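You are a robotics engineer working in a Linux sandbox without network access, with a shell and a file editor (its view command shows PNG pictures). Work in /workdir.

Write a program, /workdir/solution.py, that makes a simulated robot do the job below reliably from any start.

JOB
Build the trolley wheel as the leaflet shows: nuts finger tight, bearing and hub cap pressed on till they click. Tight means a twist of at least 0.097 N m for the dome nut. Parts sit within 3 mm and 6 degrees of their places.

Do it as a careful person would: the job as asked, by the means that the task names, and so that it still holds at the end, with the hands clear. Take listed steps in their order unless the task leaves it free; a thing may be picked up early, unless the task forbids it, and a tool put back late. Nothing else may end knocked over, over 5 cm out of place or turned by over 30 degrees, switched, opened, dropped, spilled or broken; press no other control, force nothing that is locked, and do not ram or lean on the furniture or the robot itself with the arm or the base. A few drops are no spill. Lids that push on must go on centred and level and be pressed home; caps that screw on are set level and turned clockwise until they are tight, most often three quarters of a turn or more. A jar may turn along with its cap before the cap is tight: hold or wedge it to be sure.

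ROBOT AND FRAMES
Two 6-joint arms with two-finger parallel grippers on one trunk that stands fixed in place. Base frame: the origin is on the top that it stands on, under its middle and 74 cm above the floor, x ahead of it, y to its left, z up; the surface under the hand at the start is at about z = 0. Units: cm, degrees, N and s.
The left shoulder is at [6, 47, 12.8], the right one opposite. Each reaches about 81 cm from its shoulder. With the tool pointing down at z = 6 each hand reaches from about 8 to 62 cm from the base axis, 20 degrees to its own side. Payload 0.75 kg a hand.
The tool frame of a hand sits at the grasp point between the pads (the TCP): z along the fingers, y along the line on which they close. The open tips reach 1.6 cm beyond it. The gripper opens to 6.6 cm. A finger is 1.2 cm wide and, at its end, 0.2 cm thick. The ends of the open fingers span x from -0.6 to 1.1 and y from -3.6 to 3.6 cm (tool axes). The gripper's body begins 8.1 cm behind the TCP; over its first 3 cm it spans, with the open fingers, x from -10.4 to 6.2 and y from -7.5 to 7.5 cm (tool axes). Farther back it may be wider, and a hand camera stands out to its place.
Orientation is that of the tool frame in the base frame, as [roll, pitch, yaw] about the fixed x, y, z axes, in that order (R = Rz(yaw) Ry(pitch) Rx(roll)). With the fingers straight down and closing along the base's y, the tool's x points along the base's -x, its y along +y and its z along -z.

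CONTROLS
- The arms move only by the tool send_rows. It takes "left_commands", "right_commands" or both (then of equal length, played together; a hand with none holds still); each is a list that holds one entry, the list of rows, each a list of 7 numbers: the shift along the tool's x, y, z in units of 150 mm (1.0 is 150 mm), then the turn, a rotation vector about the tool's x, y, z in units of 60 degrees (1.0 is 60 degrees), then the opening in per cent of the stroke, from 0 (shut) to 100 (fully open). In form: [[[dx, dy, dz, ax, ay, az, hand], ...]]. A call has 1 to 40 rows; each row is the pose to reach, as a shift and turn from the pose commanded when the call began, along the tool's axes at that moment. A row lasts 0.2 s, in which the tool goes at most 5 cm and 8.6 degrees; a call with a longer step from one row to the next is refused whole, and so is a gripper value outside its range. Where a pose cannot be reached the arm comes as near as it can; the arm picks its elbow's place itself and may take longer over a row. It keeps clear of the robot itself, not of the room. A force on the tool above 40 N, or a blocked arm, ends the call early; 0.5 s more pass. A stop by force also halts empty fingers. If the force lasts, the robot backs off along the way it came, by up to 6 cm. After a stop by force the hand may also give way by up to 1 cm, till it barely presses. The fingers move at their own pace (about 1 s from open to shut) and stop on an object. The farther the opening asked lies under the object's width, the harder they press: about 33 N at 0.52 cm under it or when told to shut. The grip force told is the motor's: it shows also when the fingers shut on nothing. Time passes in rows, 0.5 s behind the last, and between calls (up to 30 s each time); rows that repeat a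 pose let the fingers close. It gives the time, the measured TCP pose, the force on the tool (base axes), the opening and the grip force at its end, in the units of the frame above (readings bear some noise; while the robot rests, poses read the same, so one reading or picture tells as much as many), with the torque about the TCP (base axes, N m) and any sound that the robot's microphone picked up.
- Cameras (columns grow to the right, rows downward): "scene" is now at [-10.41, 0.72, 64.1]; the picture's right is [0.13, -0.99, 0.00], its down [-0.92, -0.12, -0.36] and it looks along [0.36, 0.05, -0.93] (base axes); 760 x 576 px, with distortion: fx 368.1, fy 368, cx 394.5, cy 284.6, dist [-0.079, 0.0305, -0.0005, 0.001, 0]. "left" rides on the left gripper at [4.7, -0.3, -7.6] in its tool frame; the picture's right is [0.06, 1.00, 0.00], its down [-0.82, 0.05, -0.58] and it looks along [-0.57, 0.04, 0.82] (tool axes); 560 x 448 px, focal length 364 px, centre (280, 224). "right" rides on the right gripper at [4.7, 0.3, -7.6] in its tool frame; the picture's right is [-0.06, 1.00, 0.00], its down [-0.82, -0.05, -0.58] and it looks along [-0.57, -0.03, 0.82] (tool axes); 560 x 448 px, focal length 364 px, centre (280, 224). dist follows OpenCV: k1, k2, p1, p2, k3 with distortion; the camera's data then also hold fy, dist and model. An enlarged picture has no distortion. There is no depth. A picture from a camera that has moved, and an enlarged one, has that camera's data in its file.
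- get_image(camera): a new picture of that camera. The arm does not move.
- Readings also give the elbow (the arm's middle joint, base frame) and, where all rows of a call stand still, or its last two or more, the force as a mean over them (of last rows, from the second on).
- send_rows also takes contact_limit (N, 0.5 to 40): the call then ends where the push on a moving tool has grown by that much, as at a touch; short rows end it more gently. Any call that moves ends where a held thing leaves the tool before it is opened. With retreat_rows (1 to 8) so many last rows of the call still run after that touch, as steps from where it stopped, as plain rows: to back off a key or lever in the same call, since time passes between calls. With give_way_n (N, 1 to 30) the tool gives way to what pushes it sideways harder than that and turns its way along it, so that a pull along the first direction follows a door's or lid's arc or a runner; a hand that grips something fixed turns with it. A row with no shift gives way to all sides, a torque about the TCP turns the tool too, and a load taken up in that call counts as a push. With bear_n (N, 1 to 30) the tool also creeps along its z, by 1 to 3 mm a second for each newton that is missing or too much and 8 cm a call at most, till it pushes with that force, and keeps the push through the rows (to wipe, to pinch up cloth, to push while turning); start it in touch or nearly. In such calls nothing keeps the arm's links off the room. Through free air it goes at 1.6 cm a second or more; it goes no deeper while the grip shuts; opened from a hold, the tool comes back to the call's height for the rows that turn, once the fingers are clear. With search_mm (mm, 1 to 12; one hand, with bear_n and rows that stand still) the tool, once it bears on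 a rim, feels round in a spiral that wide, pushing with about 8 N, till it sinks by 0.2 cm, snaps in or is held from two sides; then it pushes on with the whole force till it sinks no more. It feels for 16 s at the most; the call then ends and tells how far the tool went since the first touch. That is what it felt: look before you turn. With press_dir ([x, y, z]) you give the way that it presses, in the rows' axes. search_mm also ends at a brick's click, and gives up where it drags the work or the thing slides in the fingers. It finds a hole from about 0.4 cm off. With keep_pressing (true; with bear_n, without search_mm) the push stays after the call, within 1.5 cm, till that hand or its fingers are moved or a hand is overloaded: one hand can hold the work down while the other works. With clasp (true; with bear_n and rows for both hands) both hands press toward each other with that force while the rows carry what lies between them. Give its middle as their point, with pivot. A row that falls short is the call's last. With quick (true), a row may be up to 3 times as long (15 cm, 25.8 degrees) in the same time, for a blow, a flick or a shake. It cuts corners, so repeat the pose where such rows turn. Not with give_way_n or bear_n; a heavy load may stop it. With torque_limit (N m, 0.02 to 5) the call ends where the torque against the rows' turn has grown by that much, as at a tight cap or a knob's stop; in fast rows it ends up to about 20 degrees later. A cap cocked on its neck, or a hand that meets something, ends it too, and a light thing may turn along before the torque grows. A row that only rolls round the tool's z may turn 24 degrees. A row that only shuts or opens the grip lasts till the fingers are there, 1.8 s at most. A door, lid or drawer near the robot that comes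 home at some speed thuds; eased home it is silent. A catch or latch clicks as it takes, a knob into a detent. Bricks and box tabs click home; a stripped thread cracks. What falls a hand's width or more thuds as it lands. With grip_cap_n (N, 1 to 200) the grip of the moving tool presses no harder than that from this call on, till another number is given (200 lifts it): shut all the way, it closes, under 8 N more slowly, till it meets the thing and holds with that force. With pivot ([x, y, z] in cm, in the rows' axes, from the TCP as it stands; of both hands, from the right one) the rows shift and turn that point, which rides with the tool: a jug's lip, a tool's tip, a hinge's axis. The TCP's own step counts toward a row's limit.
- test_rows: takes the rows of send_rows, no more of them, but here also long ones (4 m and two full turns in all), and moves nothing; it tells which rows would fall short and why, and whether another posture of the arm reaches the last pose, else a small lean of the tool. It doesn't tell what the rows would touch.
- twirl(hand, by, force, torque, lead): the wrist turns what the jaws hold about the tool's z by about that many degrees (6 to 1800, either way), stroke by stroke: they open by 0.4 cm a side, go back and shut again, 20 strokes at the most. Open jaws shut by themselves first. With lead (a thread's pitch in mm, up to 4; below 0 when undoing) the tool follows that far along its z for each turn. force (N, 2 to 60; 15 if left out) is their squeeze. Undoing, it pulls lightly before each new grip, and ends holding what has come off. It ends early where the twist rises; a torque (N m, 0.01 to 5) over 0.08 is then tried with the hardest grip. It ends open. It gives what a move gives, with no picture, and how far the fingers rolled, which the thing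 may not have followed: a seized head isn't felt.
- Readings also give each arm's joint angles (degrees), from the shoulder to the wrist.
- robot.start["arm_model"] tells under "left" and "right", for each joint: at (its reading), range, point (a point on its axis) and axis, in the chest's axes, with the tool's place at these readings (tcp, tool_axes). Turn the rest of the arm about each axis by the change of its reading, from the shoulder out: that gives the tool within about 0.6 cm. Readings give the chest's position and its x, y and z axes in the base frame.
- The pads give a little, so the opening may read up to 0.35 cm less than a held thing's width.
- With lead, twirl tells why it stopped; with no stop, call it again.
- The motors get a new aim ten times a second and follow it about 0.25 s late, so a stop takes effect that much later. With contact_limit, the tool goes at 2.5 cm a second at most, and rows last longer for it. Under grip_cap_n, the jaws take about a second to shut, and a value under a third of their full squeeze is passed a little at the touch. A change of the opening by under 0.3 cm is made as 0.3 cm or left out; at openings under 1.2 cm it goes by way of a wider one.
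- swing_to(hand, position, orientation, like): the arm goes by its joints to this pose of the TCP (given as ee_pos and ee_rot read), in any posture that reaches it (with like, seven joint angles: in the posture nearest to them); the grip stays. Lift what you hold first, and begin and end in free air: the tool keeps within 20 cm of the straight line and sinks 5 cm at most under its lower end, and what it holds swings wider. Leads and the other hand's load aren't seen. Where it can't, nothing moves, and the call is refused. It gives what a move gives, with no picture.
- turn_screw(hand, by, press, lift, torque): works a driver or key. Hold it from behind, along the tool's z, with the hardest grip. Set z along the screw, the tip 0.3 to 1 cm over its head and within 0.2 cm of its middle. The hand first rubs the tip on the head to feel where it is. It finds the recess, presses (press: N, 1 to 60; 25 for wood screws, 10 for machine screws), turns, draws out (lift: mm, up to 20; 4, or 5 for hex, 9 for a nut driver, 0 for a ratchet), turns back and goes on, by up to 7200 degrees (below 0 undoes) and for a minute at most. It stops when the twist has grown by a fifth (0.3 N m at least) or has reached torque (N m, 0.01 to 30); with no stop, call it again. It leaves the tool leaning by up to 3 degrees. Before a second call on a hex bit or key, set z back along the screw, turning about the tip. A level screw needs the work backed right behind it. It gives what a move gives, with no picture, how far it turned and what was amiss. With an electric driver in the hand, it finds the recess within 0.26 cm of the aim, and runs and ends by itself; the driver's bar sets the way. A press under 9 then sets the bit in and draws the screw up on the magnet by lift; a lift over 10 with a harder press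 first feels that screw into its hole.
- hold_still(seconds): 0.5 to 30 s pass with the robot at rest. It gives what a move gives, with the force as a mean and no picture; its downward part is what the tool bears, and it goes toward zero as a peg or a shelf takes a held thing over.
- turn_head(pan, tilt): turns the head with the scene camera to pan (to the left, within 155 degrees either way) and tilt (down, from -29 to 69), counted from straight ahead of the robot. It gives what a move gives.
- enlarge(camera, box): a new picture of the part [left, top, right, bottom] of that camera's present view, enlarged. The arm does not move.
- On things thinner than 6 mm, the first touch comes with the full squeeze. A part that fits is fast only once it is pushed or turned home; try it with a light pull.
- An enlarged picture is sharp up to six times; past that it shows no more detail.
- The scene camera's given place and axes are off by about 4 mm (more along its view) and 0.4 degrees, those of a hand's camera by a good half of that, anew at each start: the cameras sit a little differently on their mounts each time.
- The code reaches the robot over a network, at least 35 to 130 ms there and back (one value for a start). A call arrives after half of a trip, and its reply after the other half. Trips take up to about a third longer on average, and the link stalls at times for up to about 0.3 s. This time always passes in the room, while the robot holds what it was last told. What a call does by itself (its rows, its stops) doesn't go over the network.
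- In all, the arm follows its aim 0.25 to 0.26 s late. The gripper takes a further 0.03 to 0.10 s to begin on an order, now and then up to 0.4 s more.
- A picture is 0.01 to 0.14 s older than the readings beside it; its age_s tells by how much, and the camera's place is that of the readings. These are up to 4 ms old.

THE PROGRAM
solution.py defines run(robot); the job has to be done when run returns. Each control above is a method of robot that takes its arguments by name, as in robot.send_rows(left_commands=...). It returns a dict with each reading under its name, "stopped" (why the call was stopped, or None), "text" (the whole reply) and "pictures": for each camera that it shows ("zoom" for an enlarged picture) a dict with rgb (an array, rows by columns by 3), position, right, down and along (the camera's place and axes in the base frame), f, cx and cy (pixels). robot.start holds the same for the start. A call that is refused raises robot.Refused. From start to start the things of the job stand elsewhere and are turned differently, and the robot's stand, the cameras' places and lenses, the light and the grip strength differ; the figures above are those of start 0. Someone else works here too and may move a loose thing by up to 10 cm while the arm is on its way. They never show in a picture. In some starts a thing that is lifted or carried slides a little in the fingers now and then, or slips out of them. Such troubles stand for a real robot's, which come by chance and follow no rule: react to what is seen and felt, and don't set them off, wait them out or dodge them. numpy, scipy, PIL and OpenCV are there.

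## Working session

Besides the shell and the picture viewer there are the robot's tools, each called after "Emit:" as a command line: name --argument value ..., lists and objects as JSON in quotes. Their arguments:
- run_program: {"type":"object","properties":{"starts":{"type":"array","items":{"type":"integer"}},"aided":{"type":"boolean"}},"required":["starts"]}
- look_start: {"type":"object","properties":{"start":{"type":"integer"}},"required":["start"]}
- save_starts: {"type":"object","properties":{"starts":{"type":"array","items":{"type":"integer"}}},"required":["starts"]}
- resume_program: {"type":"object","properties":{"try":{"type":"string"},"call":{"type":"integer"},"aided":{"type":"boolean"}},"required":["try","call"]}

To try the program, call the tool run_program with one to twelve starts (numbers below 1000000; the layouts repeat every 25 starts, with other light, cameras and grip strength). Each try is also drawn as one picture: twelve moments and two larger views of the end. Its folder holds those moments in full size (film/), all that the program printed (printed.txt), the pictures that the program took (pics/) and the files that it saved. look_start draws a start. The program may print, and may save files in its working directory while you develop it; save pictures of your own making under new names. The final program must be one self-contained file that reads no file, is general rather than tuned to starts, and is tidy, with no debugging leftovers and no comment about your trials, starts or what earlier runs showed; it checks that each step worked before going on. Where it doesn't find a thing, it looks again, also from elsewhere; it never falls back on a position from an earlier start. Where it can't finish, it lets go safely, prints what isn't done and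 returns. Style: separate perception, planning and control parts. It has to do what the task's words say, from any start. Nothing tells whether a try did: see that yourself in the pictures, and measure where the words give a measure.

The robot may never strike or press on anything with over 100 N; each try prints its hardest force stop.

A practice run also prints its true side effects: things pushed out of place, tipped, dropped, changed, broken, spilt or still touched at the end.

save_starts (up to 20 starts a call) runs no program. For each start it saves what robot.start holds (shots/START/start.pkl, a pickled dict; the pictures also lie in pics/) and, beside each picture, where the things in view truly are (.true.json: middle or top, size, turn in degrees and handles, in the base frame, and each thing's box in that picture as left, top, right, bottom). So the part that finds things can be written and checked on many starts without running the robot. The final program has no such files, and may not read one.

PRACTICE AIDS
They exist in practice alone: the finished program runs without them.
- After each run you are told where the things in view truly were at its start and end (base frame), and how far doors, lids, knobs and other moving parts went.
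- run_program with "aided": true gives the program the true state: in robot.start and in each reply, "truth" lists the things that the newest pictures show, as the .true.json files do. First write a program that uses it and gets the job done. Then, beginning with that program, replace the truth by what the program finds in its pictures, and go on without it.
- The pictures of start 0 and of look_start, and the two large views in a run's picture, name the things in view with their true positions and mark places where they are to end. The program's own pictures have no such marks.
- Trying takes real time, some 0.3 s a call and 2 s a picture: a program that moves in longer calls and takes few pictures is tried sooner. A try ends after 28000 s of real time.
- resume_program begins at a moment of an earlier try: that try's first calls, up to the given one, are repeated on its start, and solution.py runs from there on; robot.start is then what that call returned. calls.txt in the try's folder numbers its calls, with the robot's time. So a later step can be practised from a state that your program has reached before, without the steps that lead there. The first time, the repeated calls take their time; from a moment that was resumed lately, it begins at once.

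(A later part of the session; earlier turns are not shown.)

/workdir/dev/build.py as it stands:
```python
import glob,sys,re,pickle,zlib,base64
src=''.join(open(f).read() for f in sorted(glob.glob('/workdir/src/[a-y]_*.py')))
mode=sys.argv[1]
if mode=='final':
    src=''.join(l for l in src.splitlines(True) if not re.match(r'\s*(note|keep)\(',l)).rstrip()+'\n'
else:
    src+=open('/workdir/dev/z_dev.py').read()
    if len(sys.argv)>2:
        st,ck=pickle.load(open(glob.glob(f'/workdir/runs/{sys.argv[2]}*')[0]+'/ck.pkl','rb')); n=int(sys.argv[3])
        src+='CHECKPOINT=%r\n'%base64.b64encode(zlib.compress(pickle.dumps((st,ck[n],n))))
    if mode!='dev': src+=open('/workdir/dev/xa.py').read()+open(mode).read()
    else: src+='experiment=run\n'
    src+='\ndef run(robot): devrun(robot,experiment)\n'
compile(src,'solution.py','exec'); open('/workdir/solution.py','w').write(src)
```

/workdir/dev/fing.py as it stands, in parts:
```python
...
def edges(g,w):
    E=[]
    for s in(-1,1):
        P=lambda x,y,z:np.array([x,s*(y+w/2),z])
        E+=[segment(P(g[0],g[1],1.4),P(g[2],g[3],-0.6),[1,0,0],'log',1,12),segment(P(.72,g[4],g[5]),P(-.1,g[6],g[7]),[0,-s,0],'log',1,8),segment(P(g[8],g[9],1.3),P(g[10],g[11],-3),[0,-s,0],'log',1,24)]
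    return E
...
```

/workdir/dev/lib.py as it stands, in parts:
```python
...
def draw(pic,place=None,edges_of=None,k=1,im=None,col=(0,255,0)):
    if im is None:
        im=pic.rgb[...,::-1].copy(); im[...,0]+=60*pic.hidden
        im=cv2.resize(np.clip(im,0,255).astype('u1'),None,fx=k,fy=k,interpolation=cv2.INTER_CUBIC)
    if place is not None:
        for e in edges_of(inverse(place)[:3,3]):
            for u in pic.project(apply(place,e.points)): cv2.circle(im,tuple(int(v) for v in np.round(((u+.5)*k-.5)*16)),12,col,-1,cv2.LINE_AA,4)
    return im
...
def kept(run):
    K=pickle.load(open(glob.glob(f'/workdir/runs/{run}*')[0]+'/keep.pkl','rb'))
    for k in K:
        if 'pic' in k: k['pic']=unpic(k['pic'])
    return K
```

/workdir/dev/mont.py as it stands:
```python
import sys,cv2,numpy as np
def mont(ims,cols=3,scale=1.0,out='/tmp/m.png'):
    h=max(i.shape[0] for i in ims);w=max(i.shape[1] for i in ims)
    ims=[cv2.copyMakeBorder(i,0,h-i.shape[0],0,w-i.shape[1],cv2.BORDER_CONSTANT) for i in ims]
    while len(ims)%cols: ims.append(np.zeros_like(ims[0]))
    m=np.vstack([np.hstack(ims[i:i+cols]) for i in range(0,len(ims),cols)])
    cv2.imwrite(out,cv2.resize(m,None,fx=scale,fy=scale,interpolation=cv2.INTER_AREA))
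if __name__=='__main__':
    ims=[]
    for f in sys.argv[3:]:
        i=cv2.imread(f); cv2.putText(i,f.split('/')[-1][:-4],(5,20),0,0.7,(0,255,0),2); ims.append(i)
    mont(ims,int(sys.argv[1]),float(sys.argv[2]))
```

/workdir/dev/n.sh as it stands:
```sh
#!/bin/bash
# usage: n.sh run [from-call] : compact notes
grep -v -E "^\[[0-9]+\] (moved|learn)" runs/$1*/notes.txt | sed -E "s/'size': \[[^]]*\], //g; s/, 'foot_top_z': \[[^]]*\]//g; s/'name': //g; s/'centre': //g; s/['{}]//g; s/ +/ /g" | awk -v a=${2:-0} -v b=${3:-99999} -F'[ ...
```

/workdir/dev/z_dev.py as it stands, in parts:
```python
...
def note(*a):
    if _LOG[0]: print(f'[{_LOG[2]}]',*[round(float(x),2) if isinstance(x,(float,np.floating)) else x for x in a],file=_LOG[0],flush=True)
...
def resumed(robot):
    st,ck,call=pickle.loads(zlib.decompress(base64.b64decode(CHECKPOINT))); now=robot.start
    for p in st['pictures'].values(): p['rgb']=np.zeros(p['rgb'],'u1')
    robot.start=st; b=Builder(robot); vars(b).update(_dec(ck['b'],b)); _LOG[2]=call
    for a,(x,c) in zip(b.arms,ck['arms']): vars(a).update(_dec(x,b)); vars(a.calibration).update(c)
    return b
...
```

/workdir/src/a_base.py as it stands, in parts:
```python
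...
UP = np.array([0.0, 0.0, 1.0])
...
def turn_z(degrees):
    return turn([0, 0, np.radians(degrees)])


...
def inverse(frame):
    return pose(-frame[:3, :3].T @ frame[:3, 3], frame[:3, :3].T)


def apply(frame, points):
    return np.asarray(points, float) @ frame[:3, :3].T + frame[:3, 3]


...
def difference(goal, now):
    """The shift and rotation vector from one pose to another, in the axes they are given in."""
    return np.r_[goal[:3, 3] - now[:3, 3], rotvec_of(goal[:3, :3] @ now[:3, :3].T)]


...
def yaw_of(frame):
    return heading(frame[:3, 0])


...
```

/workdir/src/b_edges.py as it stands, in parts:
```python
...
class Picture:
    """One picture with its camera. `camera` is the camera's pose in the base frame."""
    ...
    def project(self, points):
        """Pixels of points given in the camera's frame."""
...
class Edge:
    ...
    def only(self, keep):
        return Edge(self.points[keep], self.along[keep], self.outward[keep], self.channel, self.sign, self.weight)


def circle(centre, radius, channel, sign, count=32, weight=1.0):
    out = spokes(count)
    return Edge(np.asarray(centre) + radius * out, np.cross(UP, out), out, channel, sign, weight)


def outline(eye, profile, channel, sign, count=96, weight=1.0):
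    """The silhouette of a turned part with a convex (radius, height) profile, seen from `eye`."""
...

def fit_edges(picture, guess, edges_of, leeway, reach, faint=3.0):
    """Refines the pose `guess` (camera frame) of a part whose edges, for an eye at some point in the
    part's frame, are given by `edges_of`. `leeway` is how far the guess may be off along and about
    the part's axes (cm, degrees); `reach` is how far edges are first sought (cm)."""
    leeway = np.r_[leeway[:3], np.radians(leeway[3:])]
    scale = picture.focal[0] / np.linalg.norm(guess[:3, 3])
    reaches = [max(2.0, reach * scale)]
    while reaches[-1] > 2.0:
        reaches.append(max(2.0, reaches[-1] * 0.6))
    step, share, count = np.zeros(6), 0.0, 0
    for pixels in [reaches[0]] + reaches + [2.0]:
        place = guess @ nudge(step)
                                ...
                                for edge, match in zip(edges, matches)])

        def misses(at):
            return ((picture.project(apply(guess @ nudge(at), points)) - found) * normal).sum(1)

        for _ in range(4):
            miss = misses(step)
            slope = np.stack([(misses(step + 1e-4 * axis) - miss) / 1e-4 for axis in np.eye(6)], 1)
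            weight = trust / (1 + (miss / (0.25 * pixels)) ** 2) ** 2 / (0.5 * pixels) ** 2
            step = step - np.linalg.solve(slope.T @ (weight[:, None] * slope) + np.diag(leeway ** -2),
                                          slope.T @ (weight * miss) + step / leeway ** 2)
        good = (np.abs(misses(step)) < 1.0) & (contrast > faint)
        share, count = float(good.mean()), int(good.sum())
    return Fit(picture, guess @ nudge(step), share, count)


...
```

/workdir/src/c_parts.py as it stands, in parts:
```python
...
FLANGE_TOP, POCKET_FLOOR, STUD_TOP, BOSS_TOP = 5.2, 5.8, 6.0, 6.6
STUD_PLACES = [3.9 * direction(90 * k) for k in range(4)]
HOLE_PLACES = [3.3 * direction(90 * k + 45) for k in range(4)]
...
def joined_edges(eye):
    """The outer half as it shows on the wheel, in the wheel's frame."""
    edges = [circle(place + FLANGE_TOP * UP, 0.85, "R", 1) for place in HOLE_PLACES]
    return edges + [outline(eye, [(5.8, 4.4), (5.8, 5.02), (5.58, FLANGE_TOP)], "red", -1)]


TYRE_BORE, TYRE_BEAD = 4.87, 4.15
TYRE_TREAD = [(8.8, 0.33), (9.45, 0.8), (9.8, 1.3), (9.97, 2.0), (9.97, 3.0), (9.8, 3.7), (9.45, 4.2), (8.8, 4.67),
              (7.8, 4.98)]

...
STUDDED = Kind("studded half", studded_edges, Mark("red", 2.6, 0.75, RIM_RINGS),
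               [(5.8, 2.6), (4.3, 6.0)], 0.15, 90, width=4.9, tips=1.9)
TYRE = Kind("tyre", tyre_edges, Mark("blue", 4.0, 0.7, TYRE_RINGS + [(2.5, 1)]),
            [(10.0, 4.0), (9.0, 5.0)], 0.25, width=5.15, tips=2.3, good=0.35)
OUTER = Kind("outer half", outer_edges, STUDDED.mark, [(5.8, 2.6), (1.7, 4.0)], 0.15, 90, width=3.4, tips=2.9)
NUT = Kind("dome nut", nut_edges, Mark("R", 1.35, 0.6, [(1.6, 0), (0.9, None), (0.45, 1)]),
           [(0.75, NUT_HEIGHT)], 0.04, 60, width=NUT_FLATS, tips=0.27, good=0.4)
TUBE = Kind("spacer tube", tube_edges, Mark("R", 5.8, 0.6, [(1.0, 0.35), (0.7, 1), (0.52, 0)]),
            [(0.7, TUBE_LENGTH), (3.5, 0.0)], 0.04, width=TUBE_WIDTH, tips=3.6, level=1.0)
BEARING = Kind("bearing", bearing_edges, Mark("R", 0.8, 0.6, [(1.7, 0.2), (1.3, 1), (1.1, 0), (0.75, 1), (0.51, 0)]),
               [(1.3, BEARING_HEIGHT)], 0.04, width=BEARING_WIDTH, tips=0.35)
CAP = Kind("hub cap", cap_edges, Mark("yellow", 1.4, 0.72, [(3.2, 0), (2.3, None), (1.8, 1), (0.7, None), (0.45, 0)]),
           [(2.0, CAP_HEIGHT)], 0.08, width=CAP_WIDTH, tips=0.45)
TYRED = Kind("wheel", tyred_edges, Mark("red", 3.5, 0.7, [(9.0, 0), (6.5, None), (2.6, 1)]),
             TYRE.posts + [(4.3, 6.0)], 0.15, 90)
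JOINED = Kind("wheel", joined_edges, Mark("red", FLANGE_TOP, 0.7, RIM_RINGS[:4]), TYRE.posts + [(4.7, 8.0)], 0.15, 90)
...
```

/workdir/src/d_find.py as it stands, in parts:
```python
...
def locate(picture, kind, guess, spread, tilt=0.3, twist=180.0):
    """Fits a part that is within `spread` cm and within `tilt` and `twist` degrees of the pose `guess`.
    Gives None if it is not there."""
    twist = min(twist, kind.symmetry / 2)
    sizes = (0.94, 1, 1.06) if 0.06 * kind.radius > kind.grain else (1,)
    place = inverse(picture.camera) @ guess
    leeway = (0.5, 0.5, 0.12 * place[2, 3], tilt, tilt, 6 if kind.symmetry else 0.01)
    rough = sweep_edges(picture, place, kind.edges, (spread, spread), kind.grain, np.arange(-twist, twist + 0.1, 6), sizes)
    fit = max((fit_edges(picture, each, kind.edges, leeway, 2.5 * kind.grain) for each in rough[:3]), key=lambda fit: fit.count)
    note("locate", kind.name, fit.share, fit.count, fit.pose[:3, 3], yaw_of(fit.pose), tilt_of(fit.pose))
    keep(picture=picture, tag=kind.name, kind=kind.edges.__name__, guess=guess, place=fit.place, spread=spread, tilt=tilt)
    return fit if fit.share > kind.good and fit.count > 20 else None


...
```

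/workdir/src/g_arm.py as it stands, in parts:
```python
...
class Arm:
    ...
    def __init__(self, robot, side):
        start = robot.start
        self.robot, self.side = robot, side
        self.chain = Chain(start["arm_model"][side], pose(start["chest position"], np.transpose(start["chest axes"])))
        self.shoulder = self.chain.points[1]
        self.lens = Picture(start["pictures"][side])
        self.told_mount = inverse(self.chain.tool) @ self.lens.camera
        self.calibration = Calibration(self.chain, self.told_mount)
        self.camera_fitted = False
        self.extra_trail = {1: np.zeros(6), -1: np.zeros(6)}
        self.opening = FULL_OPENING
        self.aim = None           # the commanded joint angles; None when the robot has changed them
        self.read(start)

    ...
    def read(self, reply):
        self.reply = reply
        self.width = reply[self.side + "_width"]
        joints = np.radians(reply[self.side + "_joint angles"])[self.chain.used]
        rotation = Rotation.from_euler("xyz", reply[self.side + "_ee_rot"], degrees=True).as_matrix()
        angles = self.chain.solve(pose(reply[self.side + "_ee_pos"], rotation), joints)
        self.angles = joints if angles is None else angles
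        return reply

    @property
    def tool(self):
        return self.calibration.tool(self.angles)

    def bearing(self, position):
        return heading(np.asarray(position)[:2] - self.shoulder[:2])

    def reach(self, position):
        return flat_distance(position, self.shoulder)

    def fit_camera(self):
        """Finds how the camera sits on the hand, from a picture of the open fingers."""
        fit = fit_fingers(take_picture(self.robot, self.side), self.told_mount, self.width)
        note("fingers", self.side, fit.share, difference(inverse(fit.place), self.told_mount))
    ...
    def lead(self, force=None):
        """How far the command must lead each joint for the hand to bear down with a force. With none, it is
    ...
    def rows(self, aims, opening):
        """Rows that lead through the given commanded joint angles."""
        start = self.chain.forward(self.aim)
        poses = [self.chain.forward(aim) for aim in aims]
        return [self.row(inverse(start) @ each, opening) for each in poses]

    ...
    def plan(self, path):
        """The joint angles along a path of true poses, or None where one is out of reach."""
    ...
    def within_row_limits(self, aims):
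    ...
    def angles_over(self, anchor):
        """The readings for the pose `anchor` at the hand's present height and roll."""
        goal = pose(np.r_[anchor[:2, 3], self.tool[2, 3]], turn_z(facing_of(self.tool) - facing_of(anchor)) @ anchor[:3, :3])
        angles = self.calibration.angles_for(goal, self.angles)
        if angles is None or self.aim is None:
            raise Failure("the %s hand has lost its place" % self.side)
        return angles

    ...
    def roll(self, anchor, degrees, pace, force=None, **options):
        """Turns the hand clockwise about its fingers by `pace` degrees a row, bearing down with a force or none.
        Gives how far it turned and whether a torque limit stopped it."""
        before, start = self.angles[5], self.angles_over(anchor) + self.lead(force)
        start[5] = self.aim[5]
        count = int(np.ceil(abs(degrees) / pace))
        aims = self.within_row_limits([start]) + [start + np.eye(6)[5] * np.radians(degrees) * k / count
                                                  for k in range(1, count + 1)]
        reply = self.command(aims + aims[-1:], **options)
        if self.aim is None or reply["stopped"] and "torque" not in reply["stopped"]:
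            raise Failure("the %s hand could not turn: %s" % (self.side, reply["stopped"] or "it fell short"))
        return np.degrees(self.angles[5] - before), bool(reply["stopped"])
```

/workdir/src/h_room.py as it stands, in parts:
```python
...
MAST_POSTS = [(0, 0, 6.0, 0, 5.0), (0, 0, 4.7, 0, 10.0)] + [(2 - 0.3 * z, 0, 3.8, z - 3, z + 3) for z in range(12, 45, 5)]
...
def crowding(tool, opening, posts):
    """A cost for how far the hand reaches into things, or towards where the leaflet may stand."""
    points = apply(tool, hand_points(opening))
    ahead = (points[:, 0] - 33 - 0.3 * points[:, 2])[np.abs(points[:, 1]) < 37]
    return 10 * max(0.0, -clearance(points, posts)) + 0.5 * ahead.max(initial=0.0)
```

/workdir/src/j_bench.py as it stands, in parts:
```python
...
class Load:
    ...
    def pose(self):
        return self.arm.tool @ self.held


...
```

View /tmp/m.png

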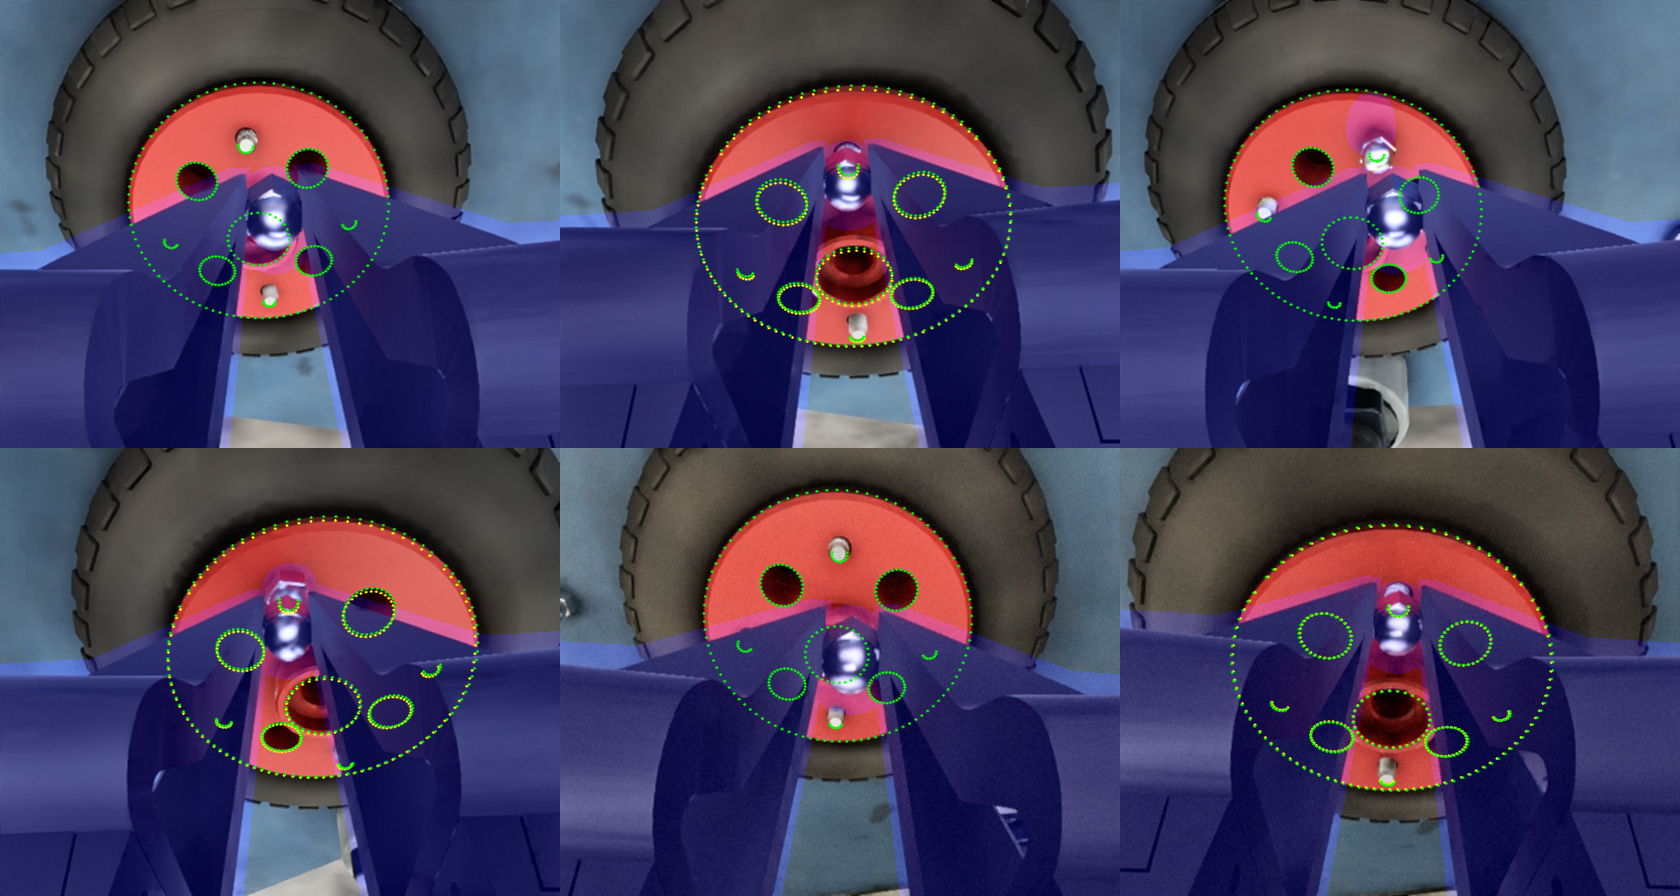

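```bash
cd /workdir; cat > dev/x7.py <<'E'
def experiment(robot):
    b=resumed(robot)
    r=robot.hold_still(seconds=.5)
    for a in b.arms: a.read(r)
    arm=b.load.arm
    now=np.degrees(arm.angles[5]); note(np.degrees(arm.angles),np.degrees(arm.chain.low),np.degrees(arm.chain.high),arm.tool[:3,3])
    for end in range(-152,153,30):
        path=[arm.tool@pose(rotation=turn_z(a-now)) for a in np.linspace(now,end,30)]
        t=arm.plan(path)
        txt=None
        if t is not None:
            try: txt=robot.test_rows(**{arm.side+"_commands":[arm.rows(t,0)]})['text'][:330]
            except robot.Refused as e: txt=str(e)
        note(end,crowding(path[-1],0,MAST_POSTS),txt)
E
python3 dev/build.py dev/x7.py 022_start4 279; W=200 dev/n.sh 022_start4 240 250; sed -n 276,283p runs/022_start4/calls.txt
```

```text
[240] grabbed dome nut [0.03 0. 1.83] 1.22
[242] chose 1.39 [20.74 5.9 8.13] -124.88 0.0
[245] locate held dome nut 0.78 21 [ 0.03 -0.01 0.04 -0. -0. 0. ]
[246] locate wheel 0.53 66 [18.25 5.56 0.05] -22.5 0.19
276 333.5 s send_rows
277 335.3 s send_rows
278 335.4 s enlarge
279 335.5 s get_image
280 335.7 s test_rows
281 335.9 s test_rows
282 337.1 s hold_still
283 338.5 s send_rows
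```

Emit:
resume_program --try "022_start4" --call 279 --aided true

```text
start 4: the program ran to its end; ended at 337 s after 3 calls; force stops 0; side effects: trolley nut3 is still touched; picture: runs/023_start4/film.png
truly, at the start (base frame, cm): studded rim half middle [18.1, 5.9, 3.0], turned 162.0 degrees; trolley tyre middle [21.6, -22.6, 2.5], turned 126.0 degrees; outer rim half middle [7.2, 25.2, 2.0], turned 169.0 degrees; spacer tube middle [19.7, 42.3, 3.4], turned 109.0 degrees; dome nut middle [34.2, 18.9, 0.9], turned 113.0 degrees; dome nut middle [28.6, 30.8, 0.9], turned 91.0 degrees; dome nut middle [30.2, 19.1, 0.9], turned 103.0 degrees; dome nut middle [34.7, 25.4, 0.9], turned 109.0 degrees; wheel bearing middle [17.5, 27.1, 0.4], turned 81.0 degrees; hub cap middle [29.3, 36.5, 0.7], turned 95.0 degrees; peg block middle [19.7, 42.3, 1.2], turned 109.0 degrees
truly, at the end (base frame, cm): studded rim half middle [18.1, 6.1, 3.0], turned 163.0 degrees; trolley tyre middle [18.1, 6.0, 2.6], turned 111.0 degrees; outer rim half middle [18.2, 6.0, 4.6], turned 163.0 degrees; spacer tube middle [19.7, 42.3, 3.4], turned 109.0 degrees; dome nut middle [34.2, 18.9, 0.9], turned 113.0 degrees; dome nut middle [28.6, 30.8, 0.9], turned 91.0 degrees; dome nut middle [30.2, 19.1, 0.9], turned 103.0 degrees; dome nut middle [21.5, 4.3, 7.0], turned -27.0 degrees; wheel bearing middle [17.5, 27.1, 0.4], turned 81.0 degrees; hub cap middle [29.3, 36.5, 0.7], turned 95.0 degrees; leaflet middle [-18.1, 4.7, 13.3], turned 88.0 degrees; peg block middle [19.7, 42.3, 1.2], turned 109.0 degrees
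```

```bash
cd /workdir; W=420 dev/n.sh 023_start4; cat > /tmp/v.py <<'E'
import sys; sys.path.insert(0,'/workdir/dev')
from lib import *
k=[k for k in kept('022_start4') if k.get('tag')=='wheel' and k['call']==246][0]
mont([draw(k['pic'],k['place'],joined_edges,im=draw(k['pic'],inverse(k['pic'].camera)@k['guess'],joined_edges,col=(0,255,255)))],1,1.0)
print(yaw_of(k['guess']))
E
python3 /tmp/v.py; W=200 dev/n.sh 022_start4 0 240 | grep "locate wheel\|locate studded\|=====\|FAIL"
```

```text
[280] [ 70.22 23.81 85.65 -2.53 71.92 -136.01] [-175. -104. 2. -175. -105. -175.] [175. 70. 178. 175. 126. 175.] [21.55 3.82 7.95]
[281] -152 0.0 every row is in reach
[282] -122 0.0 every row is in reach
[282] -92 0.0 None
[282] -62 0.0 None
[282] -32 0.0 None
[282] -2 0.0 None
[282] 28 0.0 None
[282] 58 0.0 None
[282] 88 0.0 None
[282] 118 0.0 None
[282] 148 0.0 None
[282] real 1.18 cpu 0.5
-15.139516080771255
[0] ===== prepare
[10] locate studded half 0.89 272 [19.36 7.05 -0.3 ] -16.84 2.63
[13] locate studded half 0.83 251 [18.1 5.92 0.02] -16.56 0.8
[16] locate studded half 0.88 254 [17.58 5.62 0.03] -16.76 0.78
[23] locate studded half 0.91 277 [19.76 5.24 -0.23] -15.35 4.09
[26] locate studded half 0.95 290 [17.3 6.27 0.12] -15.18 0.33
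[153] ===== make_room
[153] ===== fit_tyre
[174] locate studded half 0.84 254 [17.91 5.48 -0.27] -17.39 0.81
[188] ===== fit_outer_half
[204] locate wheel 0.8 190 [16.78 6.96 -0.21] -14.21 0.55
[228] locate wheel 0.93 209 [17.04 6.94 0.12] -15.08 0.25
[228] ===== fit_nut
```

View /tmp/m.png

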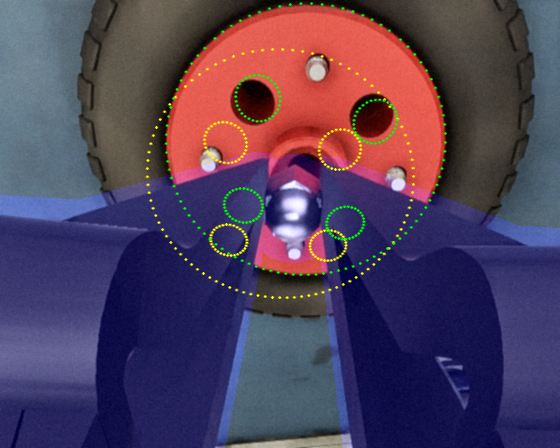

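```bash
cd /workdir
python3 - <<'E'
import re
def sub(f,a,b,n=1):
    s=open(f).read(); assert a in s,(f,a); open(f,'w').write(s.replace(a,b,n))
sub('src/c_parts.py','''    edges = [circle(place + FLANGE_TOP * UP, 0.85, "R", 1) for place in HOLE_PLACES]
    return edges + [outline(eye, [(5.8, 4.4), (5.8, 5.02), (5.58, FLANGE_TOP)], "red", -1)]
''','''    edges = [circle(place + FLANGE_TOP * UP, 0.85, "R", 1) for place in HOLE_PLACES]
    for place in STUD_PLACES:
        tip = circle(place + STUD_TOP * UP, 0.29, "red", 1, 16)
        edges.append(tip.only(tip.outward @ (eye - place) < 1.5))
    return edges + [circle(BOSS_TOP * UP, 1.3, "red", 1, 32, 0.5),
                    outline(eye, [(5.8, 4.4), (5.8, 5.02), (5.58, FLANGE_TOP)], "red", -1)]
''')
sub('src/g_arm.py','''    def bearing(self, position):''','''    @property
    def rolled(self):
        """How far the last joint is turned, in degrees, clockwise as seen along the fingers."""
        return self.clockwise * float(np.degrees(self.angles[5]))

    def bearing(self, position):''')
sub('src/g_arm.py','''        self.lens = Picture(''','''        self.clockwise = np.sign(self.chain.axes[5] @ self.chain.tool[:3, 2])
        self.lens = Picture(''')
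sub('src/g_arm.py','''        before, start = self.angles[5], self.angles_over(anchor) + self.lead(force)
        start[5] = self.aim[5]
        count = int(np.ceil(abs(degrees) / pace))
        aims = self.within_row_limits([start]) + [start + np.eye(6)[5] * np.radians(degrees) * k / count
                                                  for k in range(1, count + 1)]
''','''        before, start = self.rolled, self.angles_over(anchor) + self.lead(force)
        start[5] = self.aim[5]
        count, stroke = int(np.ceil(abs(degrees) / pace)), np.eye(6)[5] * np.radians(degrees) * self.clockwise
        aims = self.within_row_limits([start]) + [start + stroke * k / count for k in range(1, count + 1)]
''')
sub('src/g_arm.py','return np.degrees(self.angles[5] - before), bool','return self.rolled - before, bool')
E
cat src/f_kin.py src/e_hand.py
cat > /tmp/reg.py <<'E'
import sys,time; sys.path.insert(0,'/workdir/dev')
from lib import *
import lib
from multiprocessing import Pool
KIND={k.edges.__name__:k for k in (STUDDED,TYRE,OUTER,NUT,TUBE,BEARING,CAP,TYRED,JOINED)}
def job(run):
    out=[]
    for k in kept(run):
        if 'spread' in k and k['spread']>.5:
            kind=KIND[k['kind']]; good=kind.good; kind.good=0
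            f=locate(k['pic'],kind,k['guess'],k['spread'],k['tilt']); kind.good=good
            out.append((run,k['call'],k['kind'],None if f is None else (f.share,f.count,f.place)))
    return out
if __name__=='__main__':
    R=sum(Pool(3).map(job,sys.argv[2:]),[]); pickle.dump(R,open(sys.argv[1],'wb'))
E
nproc; time python3 /tmp/reg.py /tmp/r0.pkl 022_start0 022_start3 022_start4
```

```text
# ======================================================================================
# Control: an arm's kinematics
# ======================================================================================
class Chain:
    """The six joints of an arm. Angles are in radians."""

    def __init__(self, model, chest):
        self.used = [k for k, axis in enumerate(model["axis"]) if np.linalg.norm(axis) > 0.5]
        self.zero = np.radians(model["at"])[self.used]
        self.low, self.high = np.radians(model["range"])[self.used].T
        self.points = apply(chest, np.array(model["point"])[self.used])
        axes = np.array(model["axis"])[self.used] @ chest[:3, :3].T
        self.axes = axes / np.linalg.norm(axes, axis=1, keepdims=True)
        u, _, v = np.linalg.svd(np.transpose(model["tool_axes"]))
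        self.tool = chest @ pose(model["tcp"], u @ v)

    def frames(self, angles):
        """The tool's pose, and the joints' points and axes."""
        moved, points, axes = np.eye(4), [], []
        for point, axis, rotation in zip(self.points, self.axes, turn(self.axes * (angles - self.zero)[:, None])):
            points.append(moved[:3, :3] @ point + moved[:3, 3])
            axes.append(moved[:3, :3] @ axis)
            moved = moved @ pose(point - rotation @ point, rotation)
        return moved @ self.tool, np.array(points), np.array(axes)

    def forward(self, angles):
        return self.frames(angles)[0]

    def jacobian(self, angles):
        tool, points, axes = self.frames(angles)
        return np.c_[np.cross(axes, tool[:3, 3] - points), axes].T

    def solve(self, goal, angles):
        """The angles near the given ones that put the tool at `goal`; None if there are none."""
        scale = np.array([1, 1, 1, 20, 20, 20])
        for _ in range(60):
            miss = difference(goal, self.forward(angles)) * scale
            if np.abs(miss).max() < 1e-3:
                return angles
            slope = self.jacobian(angles) * scale[:, None]
            step = np.linalg.solve(slope.T @ slope + 0.05 * np.eye(6), slope.T @ miss)
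            angles = angles + step / max(1.0, np.abs(step).max() / 0.4)
        return None


# ======================================================================================
# Perception: where a hand and its camera truly are
# ======================================================================================
def finger_edges(width, tips):
    """The fingers' silhouette in the tool's frame, as the hand's camera sees it."""
    edges = []
    for side in (-1, 1):
        mirror, shift, inward = np.array([1, side, 1]), np.array([0, width / 2, 0]), [0, -side, 0]
        lines = [((0.973, 0.292, 1.4), (1.376, 1.149, -0.6), [1, 0, 0], 14),
                 ((-0.139, 0.031, 1.3), (-1.707, 0.466, -3.0), inward, 28)]
        if tips:
            lines.append(((0.72, 0.011, 1.597), (-0.1, 0.002, 1.557), inward, 10))
        edges += [segment((start + shift) * mirror, (end + shift) * mirror, out, "log", 1, count)
                  for start, end, out, count in lines]
    return edges


def fit_fingers(picture, mount, width):
    """The tool's pose in the camera's frame, from a picture of the open fingers."""
    leeway = (0.25, 0.25, 0.3, 0.2, 0.2, 0.2)
    rough = fit_edges(picture, inverse(mount), lambda eye: finger_edges(width, False), leeway, 0.6)
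    return fit_edges(picture, rough.place, lambda eye: finger_edges(width, True), leeway, 0.1)


def hide_fingers(picture, mount, width):
    finger = [(1.0, -0.08, 1.7), (-0.3, -0.08, 1.7), (1.05, 0.35, 1.6), (2.25, 2.7, -4.1), (-2.7, 0.55, -5.5),
              (-2.7, 6.0, -5.5)]
    carriage = [(2.7, 0.2, -4.2), (2.7, 9.0, -4.2), (0.5, 0.2, -6.0), (0.5, 9.0, -6.0)]
    for side in (-1, 1):
        for body in (finger, carriage):
            picture.hide(apply(inverse(mount), (np.array(body) + [0, width / 2, 0]) * [1, side, 1]))


class Calibration:
    """A Kalman filter for what the readings of an arm leave out. It learns from parts that stand
    upright at a known height, and from one part being seen again at the same spot."""

    OFFSET, SAG, LEVEL, MOUNT, SPOT = slice(0, 6), slice(6, 12), 12, slice(13, 19), slice(19, 22)

    def __init__(self, chain, mount):
        self.chain, self.given_mount = chain, mount
        self.state = np.zeros(22)
        self.spread = np.diag(np.r_[np.radians([0.8, 1.2, 1.2, 2, 2, 1.5]), np.radians([0, 1, 1, 0, 1, 0]), 0.15,
                                    0.04, 0.03, 0.05, np.radians([0.2] * 3), 0, 0, 0] ** 2)
        self.drift = np.diag(np.r_[np.radians([0.02, 0.03, 0.03, 0.05, 0.05, 0.03]), np.zeros(6), 0.015,
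                                   np.zeros(9)] ** 2)

    def offsets(self, angles, state):
        tool, points, axes = self.chain.frames(angles)
        levers = (np.cross((tool[:3, 3] + points[4]) / 2 - points, -UP) * axes).sum(1) / 50
        return state[self.OFFSET] + state[self.SAG] * levers

    def tool(self, angles, state=None):
        state = self.state if state is None else state
        return raised(self.chain.forward(angles + self.offsets(angles, state)), state[self.LEVEL])

    def mount(self, state=None):
        return nudge((self.state if state is None else state)[self.MOUNT]) @ self.given_mount

    def angles_for(self, goal, near):
        """The readings at which the tool truly is at `goal`, or None."""
        angles = self.chain.solve(raised(goal, -self.state[self.LEVEL]), near)
        return None if angles is None else angles - self.offsets(angles, self.state)

    def learn(self, angles, place, level, depth_error, flat, again):
        """Takes in a part seen at `place` (camera frame) whose underside is at height `level`.
        `flat` says that the fit also tells tilt and yaw; `again` that it was the last part seen."""

        def misses(state):
            part = self.tool(angles, state) @ self.mount(state) @ place
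            x, y, yaw = state[self.SPOT]
            return np.r_[part[:3, 3] - [x, y, level], part[:2, 2], np.radians(wrap(yaw_of(part) - np.degrees(yaw), 90))]

        camera = self.tool(angles) @ self.mount()
        part = camera @ place
        if not again or np.linalg.norm(misses(self.state)[:2]) > 1.5:
            self.state[self.SPOT] = [part[0, 3], part[1, 3], np.radians(yaw_of(part))]
            self.spread[self.SPOT, :] = self.spread[:, self.SPOT] = 0
            self.spread[self.SPOT, self.SPOT] = np.diag([25.0, 25.0, 1.0])
        self.spread += self.drift
        ray = (part[:3, 3] - camera[:3, 3]) * depth_error
        noise = np.diag(np.r_[[0.025] * 3, np.radians([0.25] * 3) if flat else [1e3] * 3] ** 2)
        noise[:3, :3] += np.outer(ray, ray)
        miss = misses(self.state)
        slope = np.stack([(misses(self.state + 1e-5 * axis) - miss) / 1e-5 for axis in np.eye(22)], 1)
        weight = np.linalg.inv(slope @ self.spread @ slope.T + noise)
        surprise = float(miss @ weight @ miss)
        note("learn", miss[:3], np.degrees(miss[3:]), round(surprise, 1))
        if surprise > 40:
            return again and self.learn(angles, place, level, depth_error, flat, False)
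        gain = self.spread @ slope.T @ weight
        self.state -= gain @ miss
        self.spread -= gain @ slope @ self.spread
        return True


2
real	0m21.301s
user	0m39.601s
sys	0m0.827s
```

```bash
cd /workdir; python3 - <<'E'
def sub(f,a,b,n=1):
    s=open(f).read(); assert a in s,(f,a); open(f,'w').write(s.replace(a,b,n))
sub('src/d_find.py','''    fit = max((fit_edges(picture, each, kind.edges, leeway, 2.5 * kind.grain) for each in rough[:3]), key=lambda fit: fit.count)
''','''    fit = max((fit_edges(picture, each, kind.edges, leeway, 2.5 * kind.grain, tolerance)
               for each in rough[:3] for tolerance in (0.25, 0.6)), key=lambda fit: fit.count)
''')
sub('src/b_edges.py','leeway, reach, faint=3.0):','leeway, reach, tolerance=0.25, faint=3.0):')
sub('src/b_edges.py','''`reach` is how far edges are first sought (cm)."""''','''`reach` is how far edges are first sought (cm), and those that lie beyond
    the share `tolerance` of that count less."""''')
sub('src/b_edges.py','(miss / (0.25 * pixels)) ** 2)','(miss / max(0.5, tolerance * (pixels - 2) + 0.5)) ** 2)')
E
time python3 /tmp/reg.py /tmp/r1.pkl 022_start0 022_start3 022_start4
cat > /tmp/cmp.py <<'E'
import sys; sys.path.insert(0,'/workdir/dev')
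from lib import *
A,B=(pickle.load(open(f,'rb')) for f in sys.argv[1:3])
for a,b in zip(A,B):
    if a[3] and b[3]:
        d=difference(a[3][2],b[3][2])*[1,1,1,57,57,57]
        if abs(a[3][0]-b[3][0])>.03 or np.abs(d[:3]).max()>.08: print(a[:3],round(a[3][0],2),a[3][1],round(b[3][0],2),b[3][1],d)
    elif a[3] or b[3]: print(a[:3],a[3] and a[3][:2],b[3] and b[3][:2])
print(len(A))
E
python3 /tmp/cmp.py /tmp/r0.pkl /tmp/r1.pkl; python3 - <<'E'
import pickle
for f in ('/tmp/r0.pkl','/tmp/r1.pkl'):
    print([ (a[1],a[2][:4],round(a[3][0],2)) for a in pickle.load(open(f,'rb')) if a[3] and a[2].startswith('join')])
E
```

```text
('022_start0', 274, 'nut_edges') None (0.2916666666666667, 21)
('022_start0', 301, 'joined_edges') 0.59 58 0.76 77 [ 0.09  0.02  0.18  0.49  4.4  -1.16]
('022_start3', 67, 'tyre_edges') 0.69 51 0.72 52 [-0.    0.    0.   -0.02 -0.   -0.  ]
('022_start3', 133, 'nut_edges') 0.33 26 0.44 35 [ 0.09 -0.29  0.77 -0.01 -1.06  1.51]
('022_start3', 344, 'nut_edges') 0.47 30 0.46 35 [-0.02  0.08 -0.29  0.01 -0.51  1.38]
('022_start4', 160, 'tyre_edges') 0.56 39 0.61 43 [ 0.15  0.08 -0.47  1.49  2.2   1.52]
('022_start4', 246, 'joined_edges') 0.5 74 0.9 129 [ 0.    0.   -0.   -0.11 -2.55  3.66]
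84
[(131, 'join', 0.86), (150, 'join', 0.75), (301, 'join', 0.59), (127, 'join', 0.88), (153, 'join', 0.69), (228, 'join', 0.83), (246, 'join', 0.5), (310, 'join', 0.82), (375, 'join', 0.87)]
[(131, 'join', 0.87), (150, 'join', 0.75), (301, 'join', 0.76), (127, 'join', 0.88), (153, 'join', 0.7), (228, 'join', 0.83), (246, 'join', 0.9), (310, 'join', 0.82), (375, 'join', 0.87)]
real	0m23.973s
user	0m45.211s
sys	0m0.942s
```

```bash
cd /workdir; cat > /tmp/v.py <<'E'
import sys; sys.path.insert(0,'/workdir/dev')
from lib import *
ims=[]
for run in ('022_start0','022_start3','022_start4'):
    for k in kept(run):
        if k.get('tag')=='dome nut':
            f=fit_edges(k['pic'],k['place'],nut_edges,(.1,.1,.1,.1,.1,1),.04)
            im=draw(k['pic'],k['place'],nut_edges); u=k['pic'].project(apply(k['place'],[0,0,.8])).astype(int); r=int(1.5*k['pic'].focal[0]/k['place'][2,3])
            im=cv2.copyMakeBorder(im,r,r,r,r,0)[max(u[1],0):u[1]+2*r,max(u[0],0):u[0]+2*r]; im=cv2.resize(im,(230,230))
            cv2.putText(im,f"{run[-1]} {k['call']} {f.share:.2f} {f.count} z{(k['pic'].camera@k['place'])[2,3]:.2f}",(2,14),0,.5,(0,255,255),1); ims.append(im)
print(len(ims)); mont(ims[:28],7,1.0)
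E
python3 /tmp/v.py
```

```text
22
```

View /tmp/m.png

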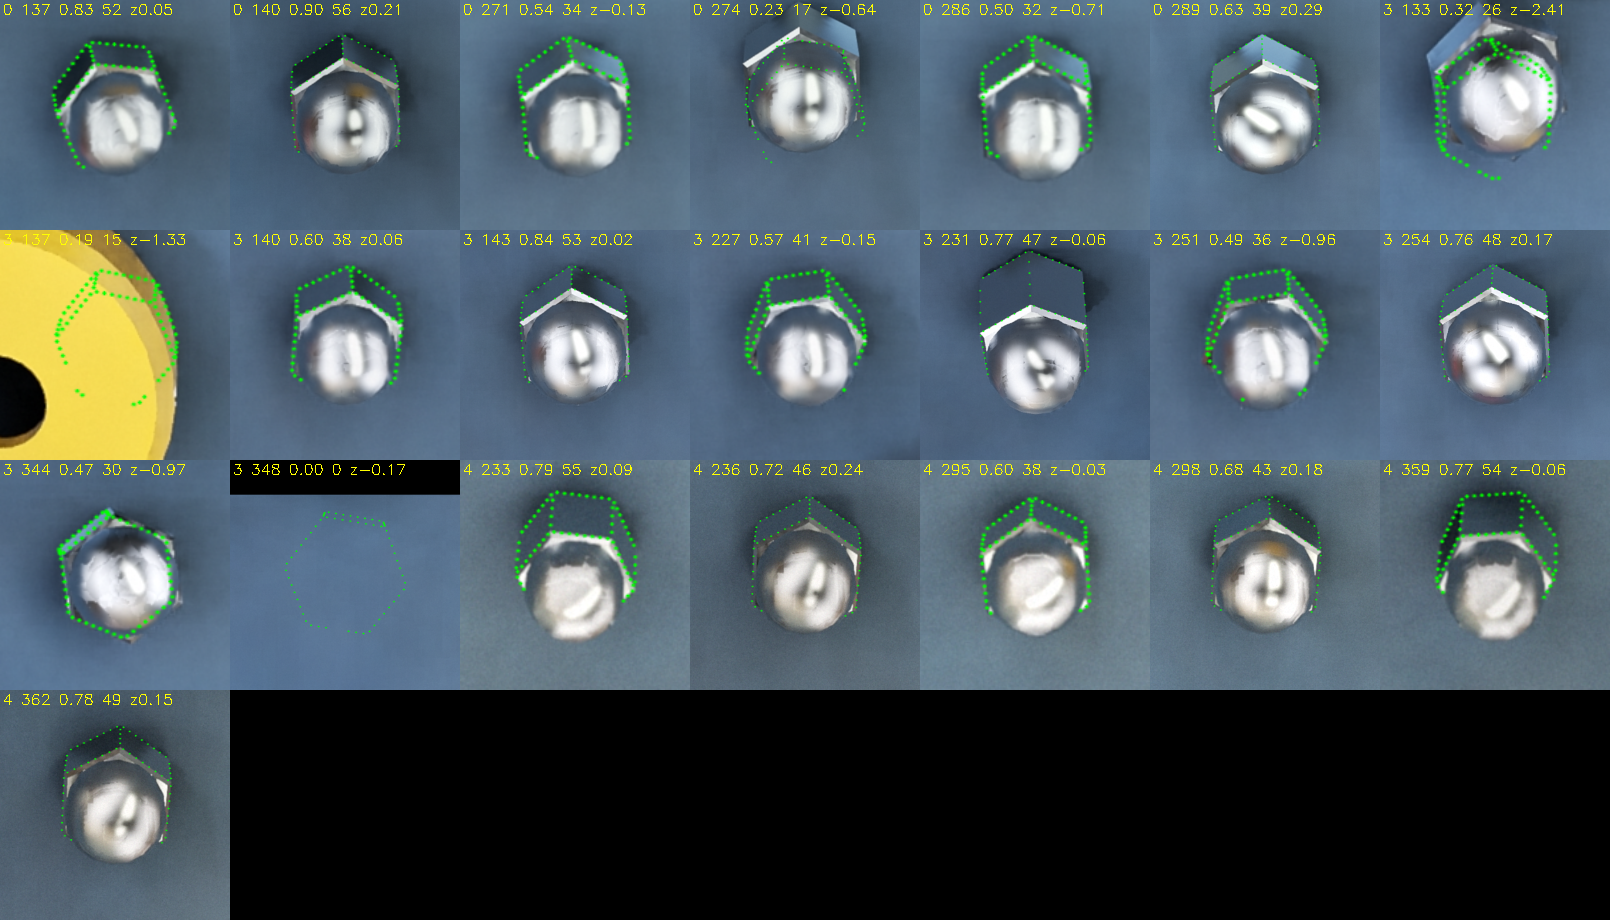

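```bash
cd /workdir; cat > /tmp/v.py <<'E'
import sys; sys.path.insert(0,'/workdir/dev')
from lib import *
ims=[]
for run,calls in (('022_start0',(271,274)),('022_start3',(133,137,344,348))):
    for k in kept(run):
        if k.get('tag')=='dome nut' and k['call'] in calls:
            ims.append(draw(k['pic'],k['place'],nut_edges,im=draw(k['pic'],inverse(k['pic'].camera)@k['guess'],nut_edges,col=(0,255,255))))
            print(k['call'],k['guess'][:3,3],(k['pic'].camera@k['place'])[:3,3],k['spread'])
mont(ims,3,1.0)
E
python3 /tmp/v.py; W=200 dev/n.sh 022_start3 0 150 | grep "spotted\|nut"; grep -n "learn" runs/022_start0/notes.txt | sed -n 1,40p | cut -c1-120 | tail -12
```

```text
271 [  4.09 -25.15   0.  ] [  2.71 -25.05  -0.13] 2.5
274 [  2.71 -25.03  -0.11] [  2.62 -24.48  -0.64] 0.8
133 [ 14.45 -34.85   0.  ] [ 11.35 -34.5   -2.41] 2.5
137 [  9.36 -25.84   0.  ] [ 10.97 -26.35  -1.33] 2.5
344 [ 11.91 -36.27   0.  ] [ 11.27 -35.06  -0.97] 2.5
348 [ 11.42 -34.77  -0.69] [ 10.78 -35.37  -0.17] 0.8
[5] spotted studded half 0.98 [ 24.83 -21.16 2.6 ]
[5] spotted studded half 0.97 [20.85 -3.25 2.6 ]
[43] spotted outer half 0.98 [ 24.83 -21.16 2.6 ]
[43] spotted hub cap 0.98 [ 12.82 -27.44 1.4 ]
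[43] spotted bearing 0.78 [ 9.43 -9.73 0.8 ]
[43] spotted spacer tube 0.82 [ 26.77 -38.45 5.8 ]
[43] spotted dome nut 0.9 [ 7.15 -26.93 1.35]
[43] spotted dome nut 0.9 [ 4.16 -9.76 1.35]
[43] spotted dome nut 0.9 [ 5.33 -17.04 1.35]
[43] spotted dome nut 0.87 [ 11.91 -36.27 1.35]
[61] spotted tyre 0.89 [23.41 25.2 4. ]
[61] spotted outer half 0.93 [ 26.85 -18.78 2.6 ]
[61] spotted hub cap 0.8 [ 15.04 -25.91 1.4 ]
[61] spotted bearing 0.76 [11.1 -8.66 0.8 ]
[61] spotted dome nut 0.86 [ 9.36 -25.84 1.35]
[61] spotted dome nut 0.76 [ 14.45 -34.85 1.35]
[127] ===== fit_nut
[133] locate dome nut 0.33 26 [ 11.35 -34.5 -2.41] -4.12 0.02
[137] locate dome nut 0.18 14 [ 10.97 -26.35 -1.33] -23.77 0.01
[140] locate dome nut 0.6 38 [ 4.83 -16.21 0.06] 22.91 0.04
[143] locate dome nut 0.84 53 [ 4.85 -16.19 0.02] 23.03 0.08
[147] grabbed dome nut [0.05 0. 1.75] 1.22
86:[84] learn [ 0.   0.  -0.2] [-0.17 -0.07  0.  ] 0.9
105:[99] learn [0.   0.   0.21] [0.34 0.54 0.  ] 9.5
109:[102] learn [ 0.03 -0.04  0.08] [0.28 0.37 0.01] 4.8
118:[112] learn [ 0.    0.   -0.13] [-0.65 -0.42  0.  ] 3.5
139:[131] learn [0.   0.   0.06] [-0.28 -0.09  0.  ] 1.1
146:[137] learn [0.   0.   0.05] [ 0.   -0.04  0.  ] 0.1
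150:[140] learn [ 0.04 -0.1   0.21] [ 0.13 -0.18 -0.41] 4.4
159:[150] learn [0.   0.   0.05] [ 0.33 -0.03  0.  ] 0.9
216:[271] learn [ 0.    0.   -0.13] [0.   0.05 0.  ] 0.7
225:[286] learn [ 0.    0.   -0.71] [-0.    0.02  0.  ] 19.6
229:[289] learn [-0.08 -0.07  0.29] [ 0.06 -0.03 -0.4 ] 6.4
240:[301] learn [ 0.    0.   -0.03] [ 0.57 -0.58  0.  ] 6.9
```

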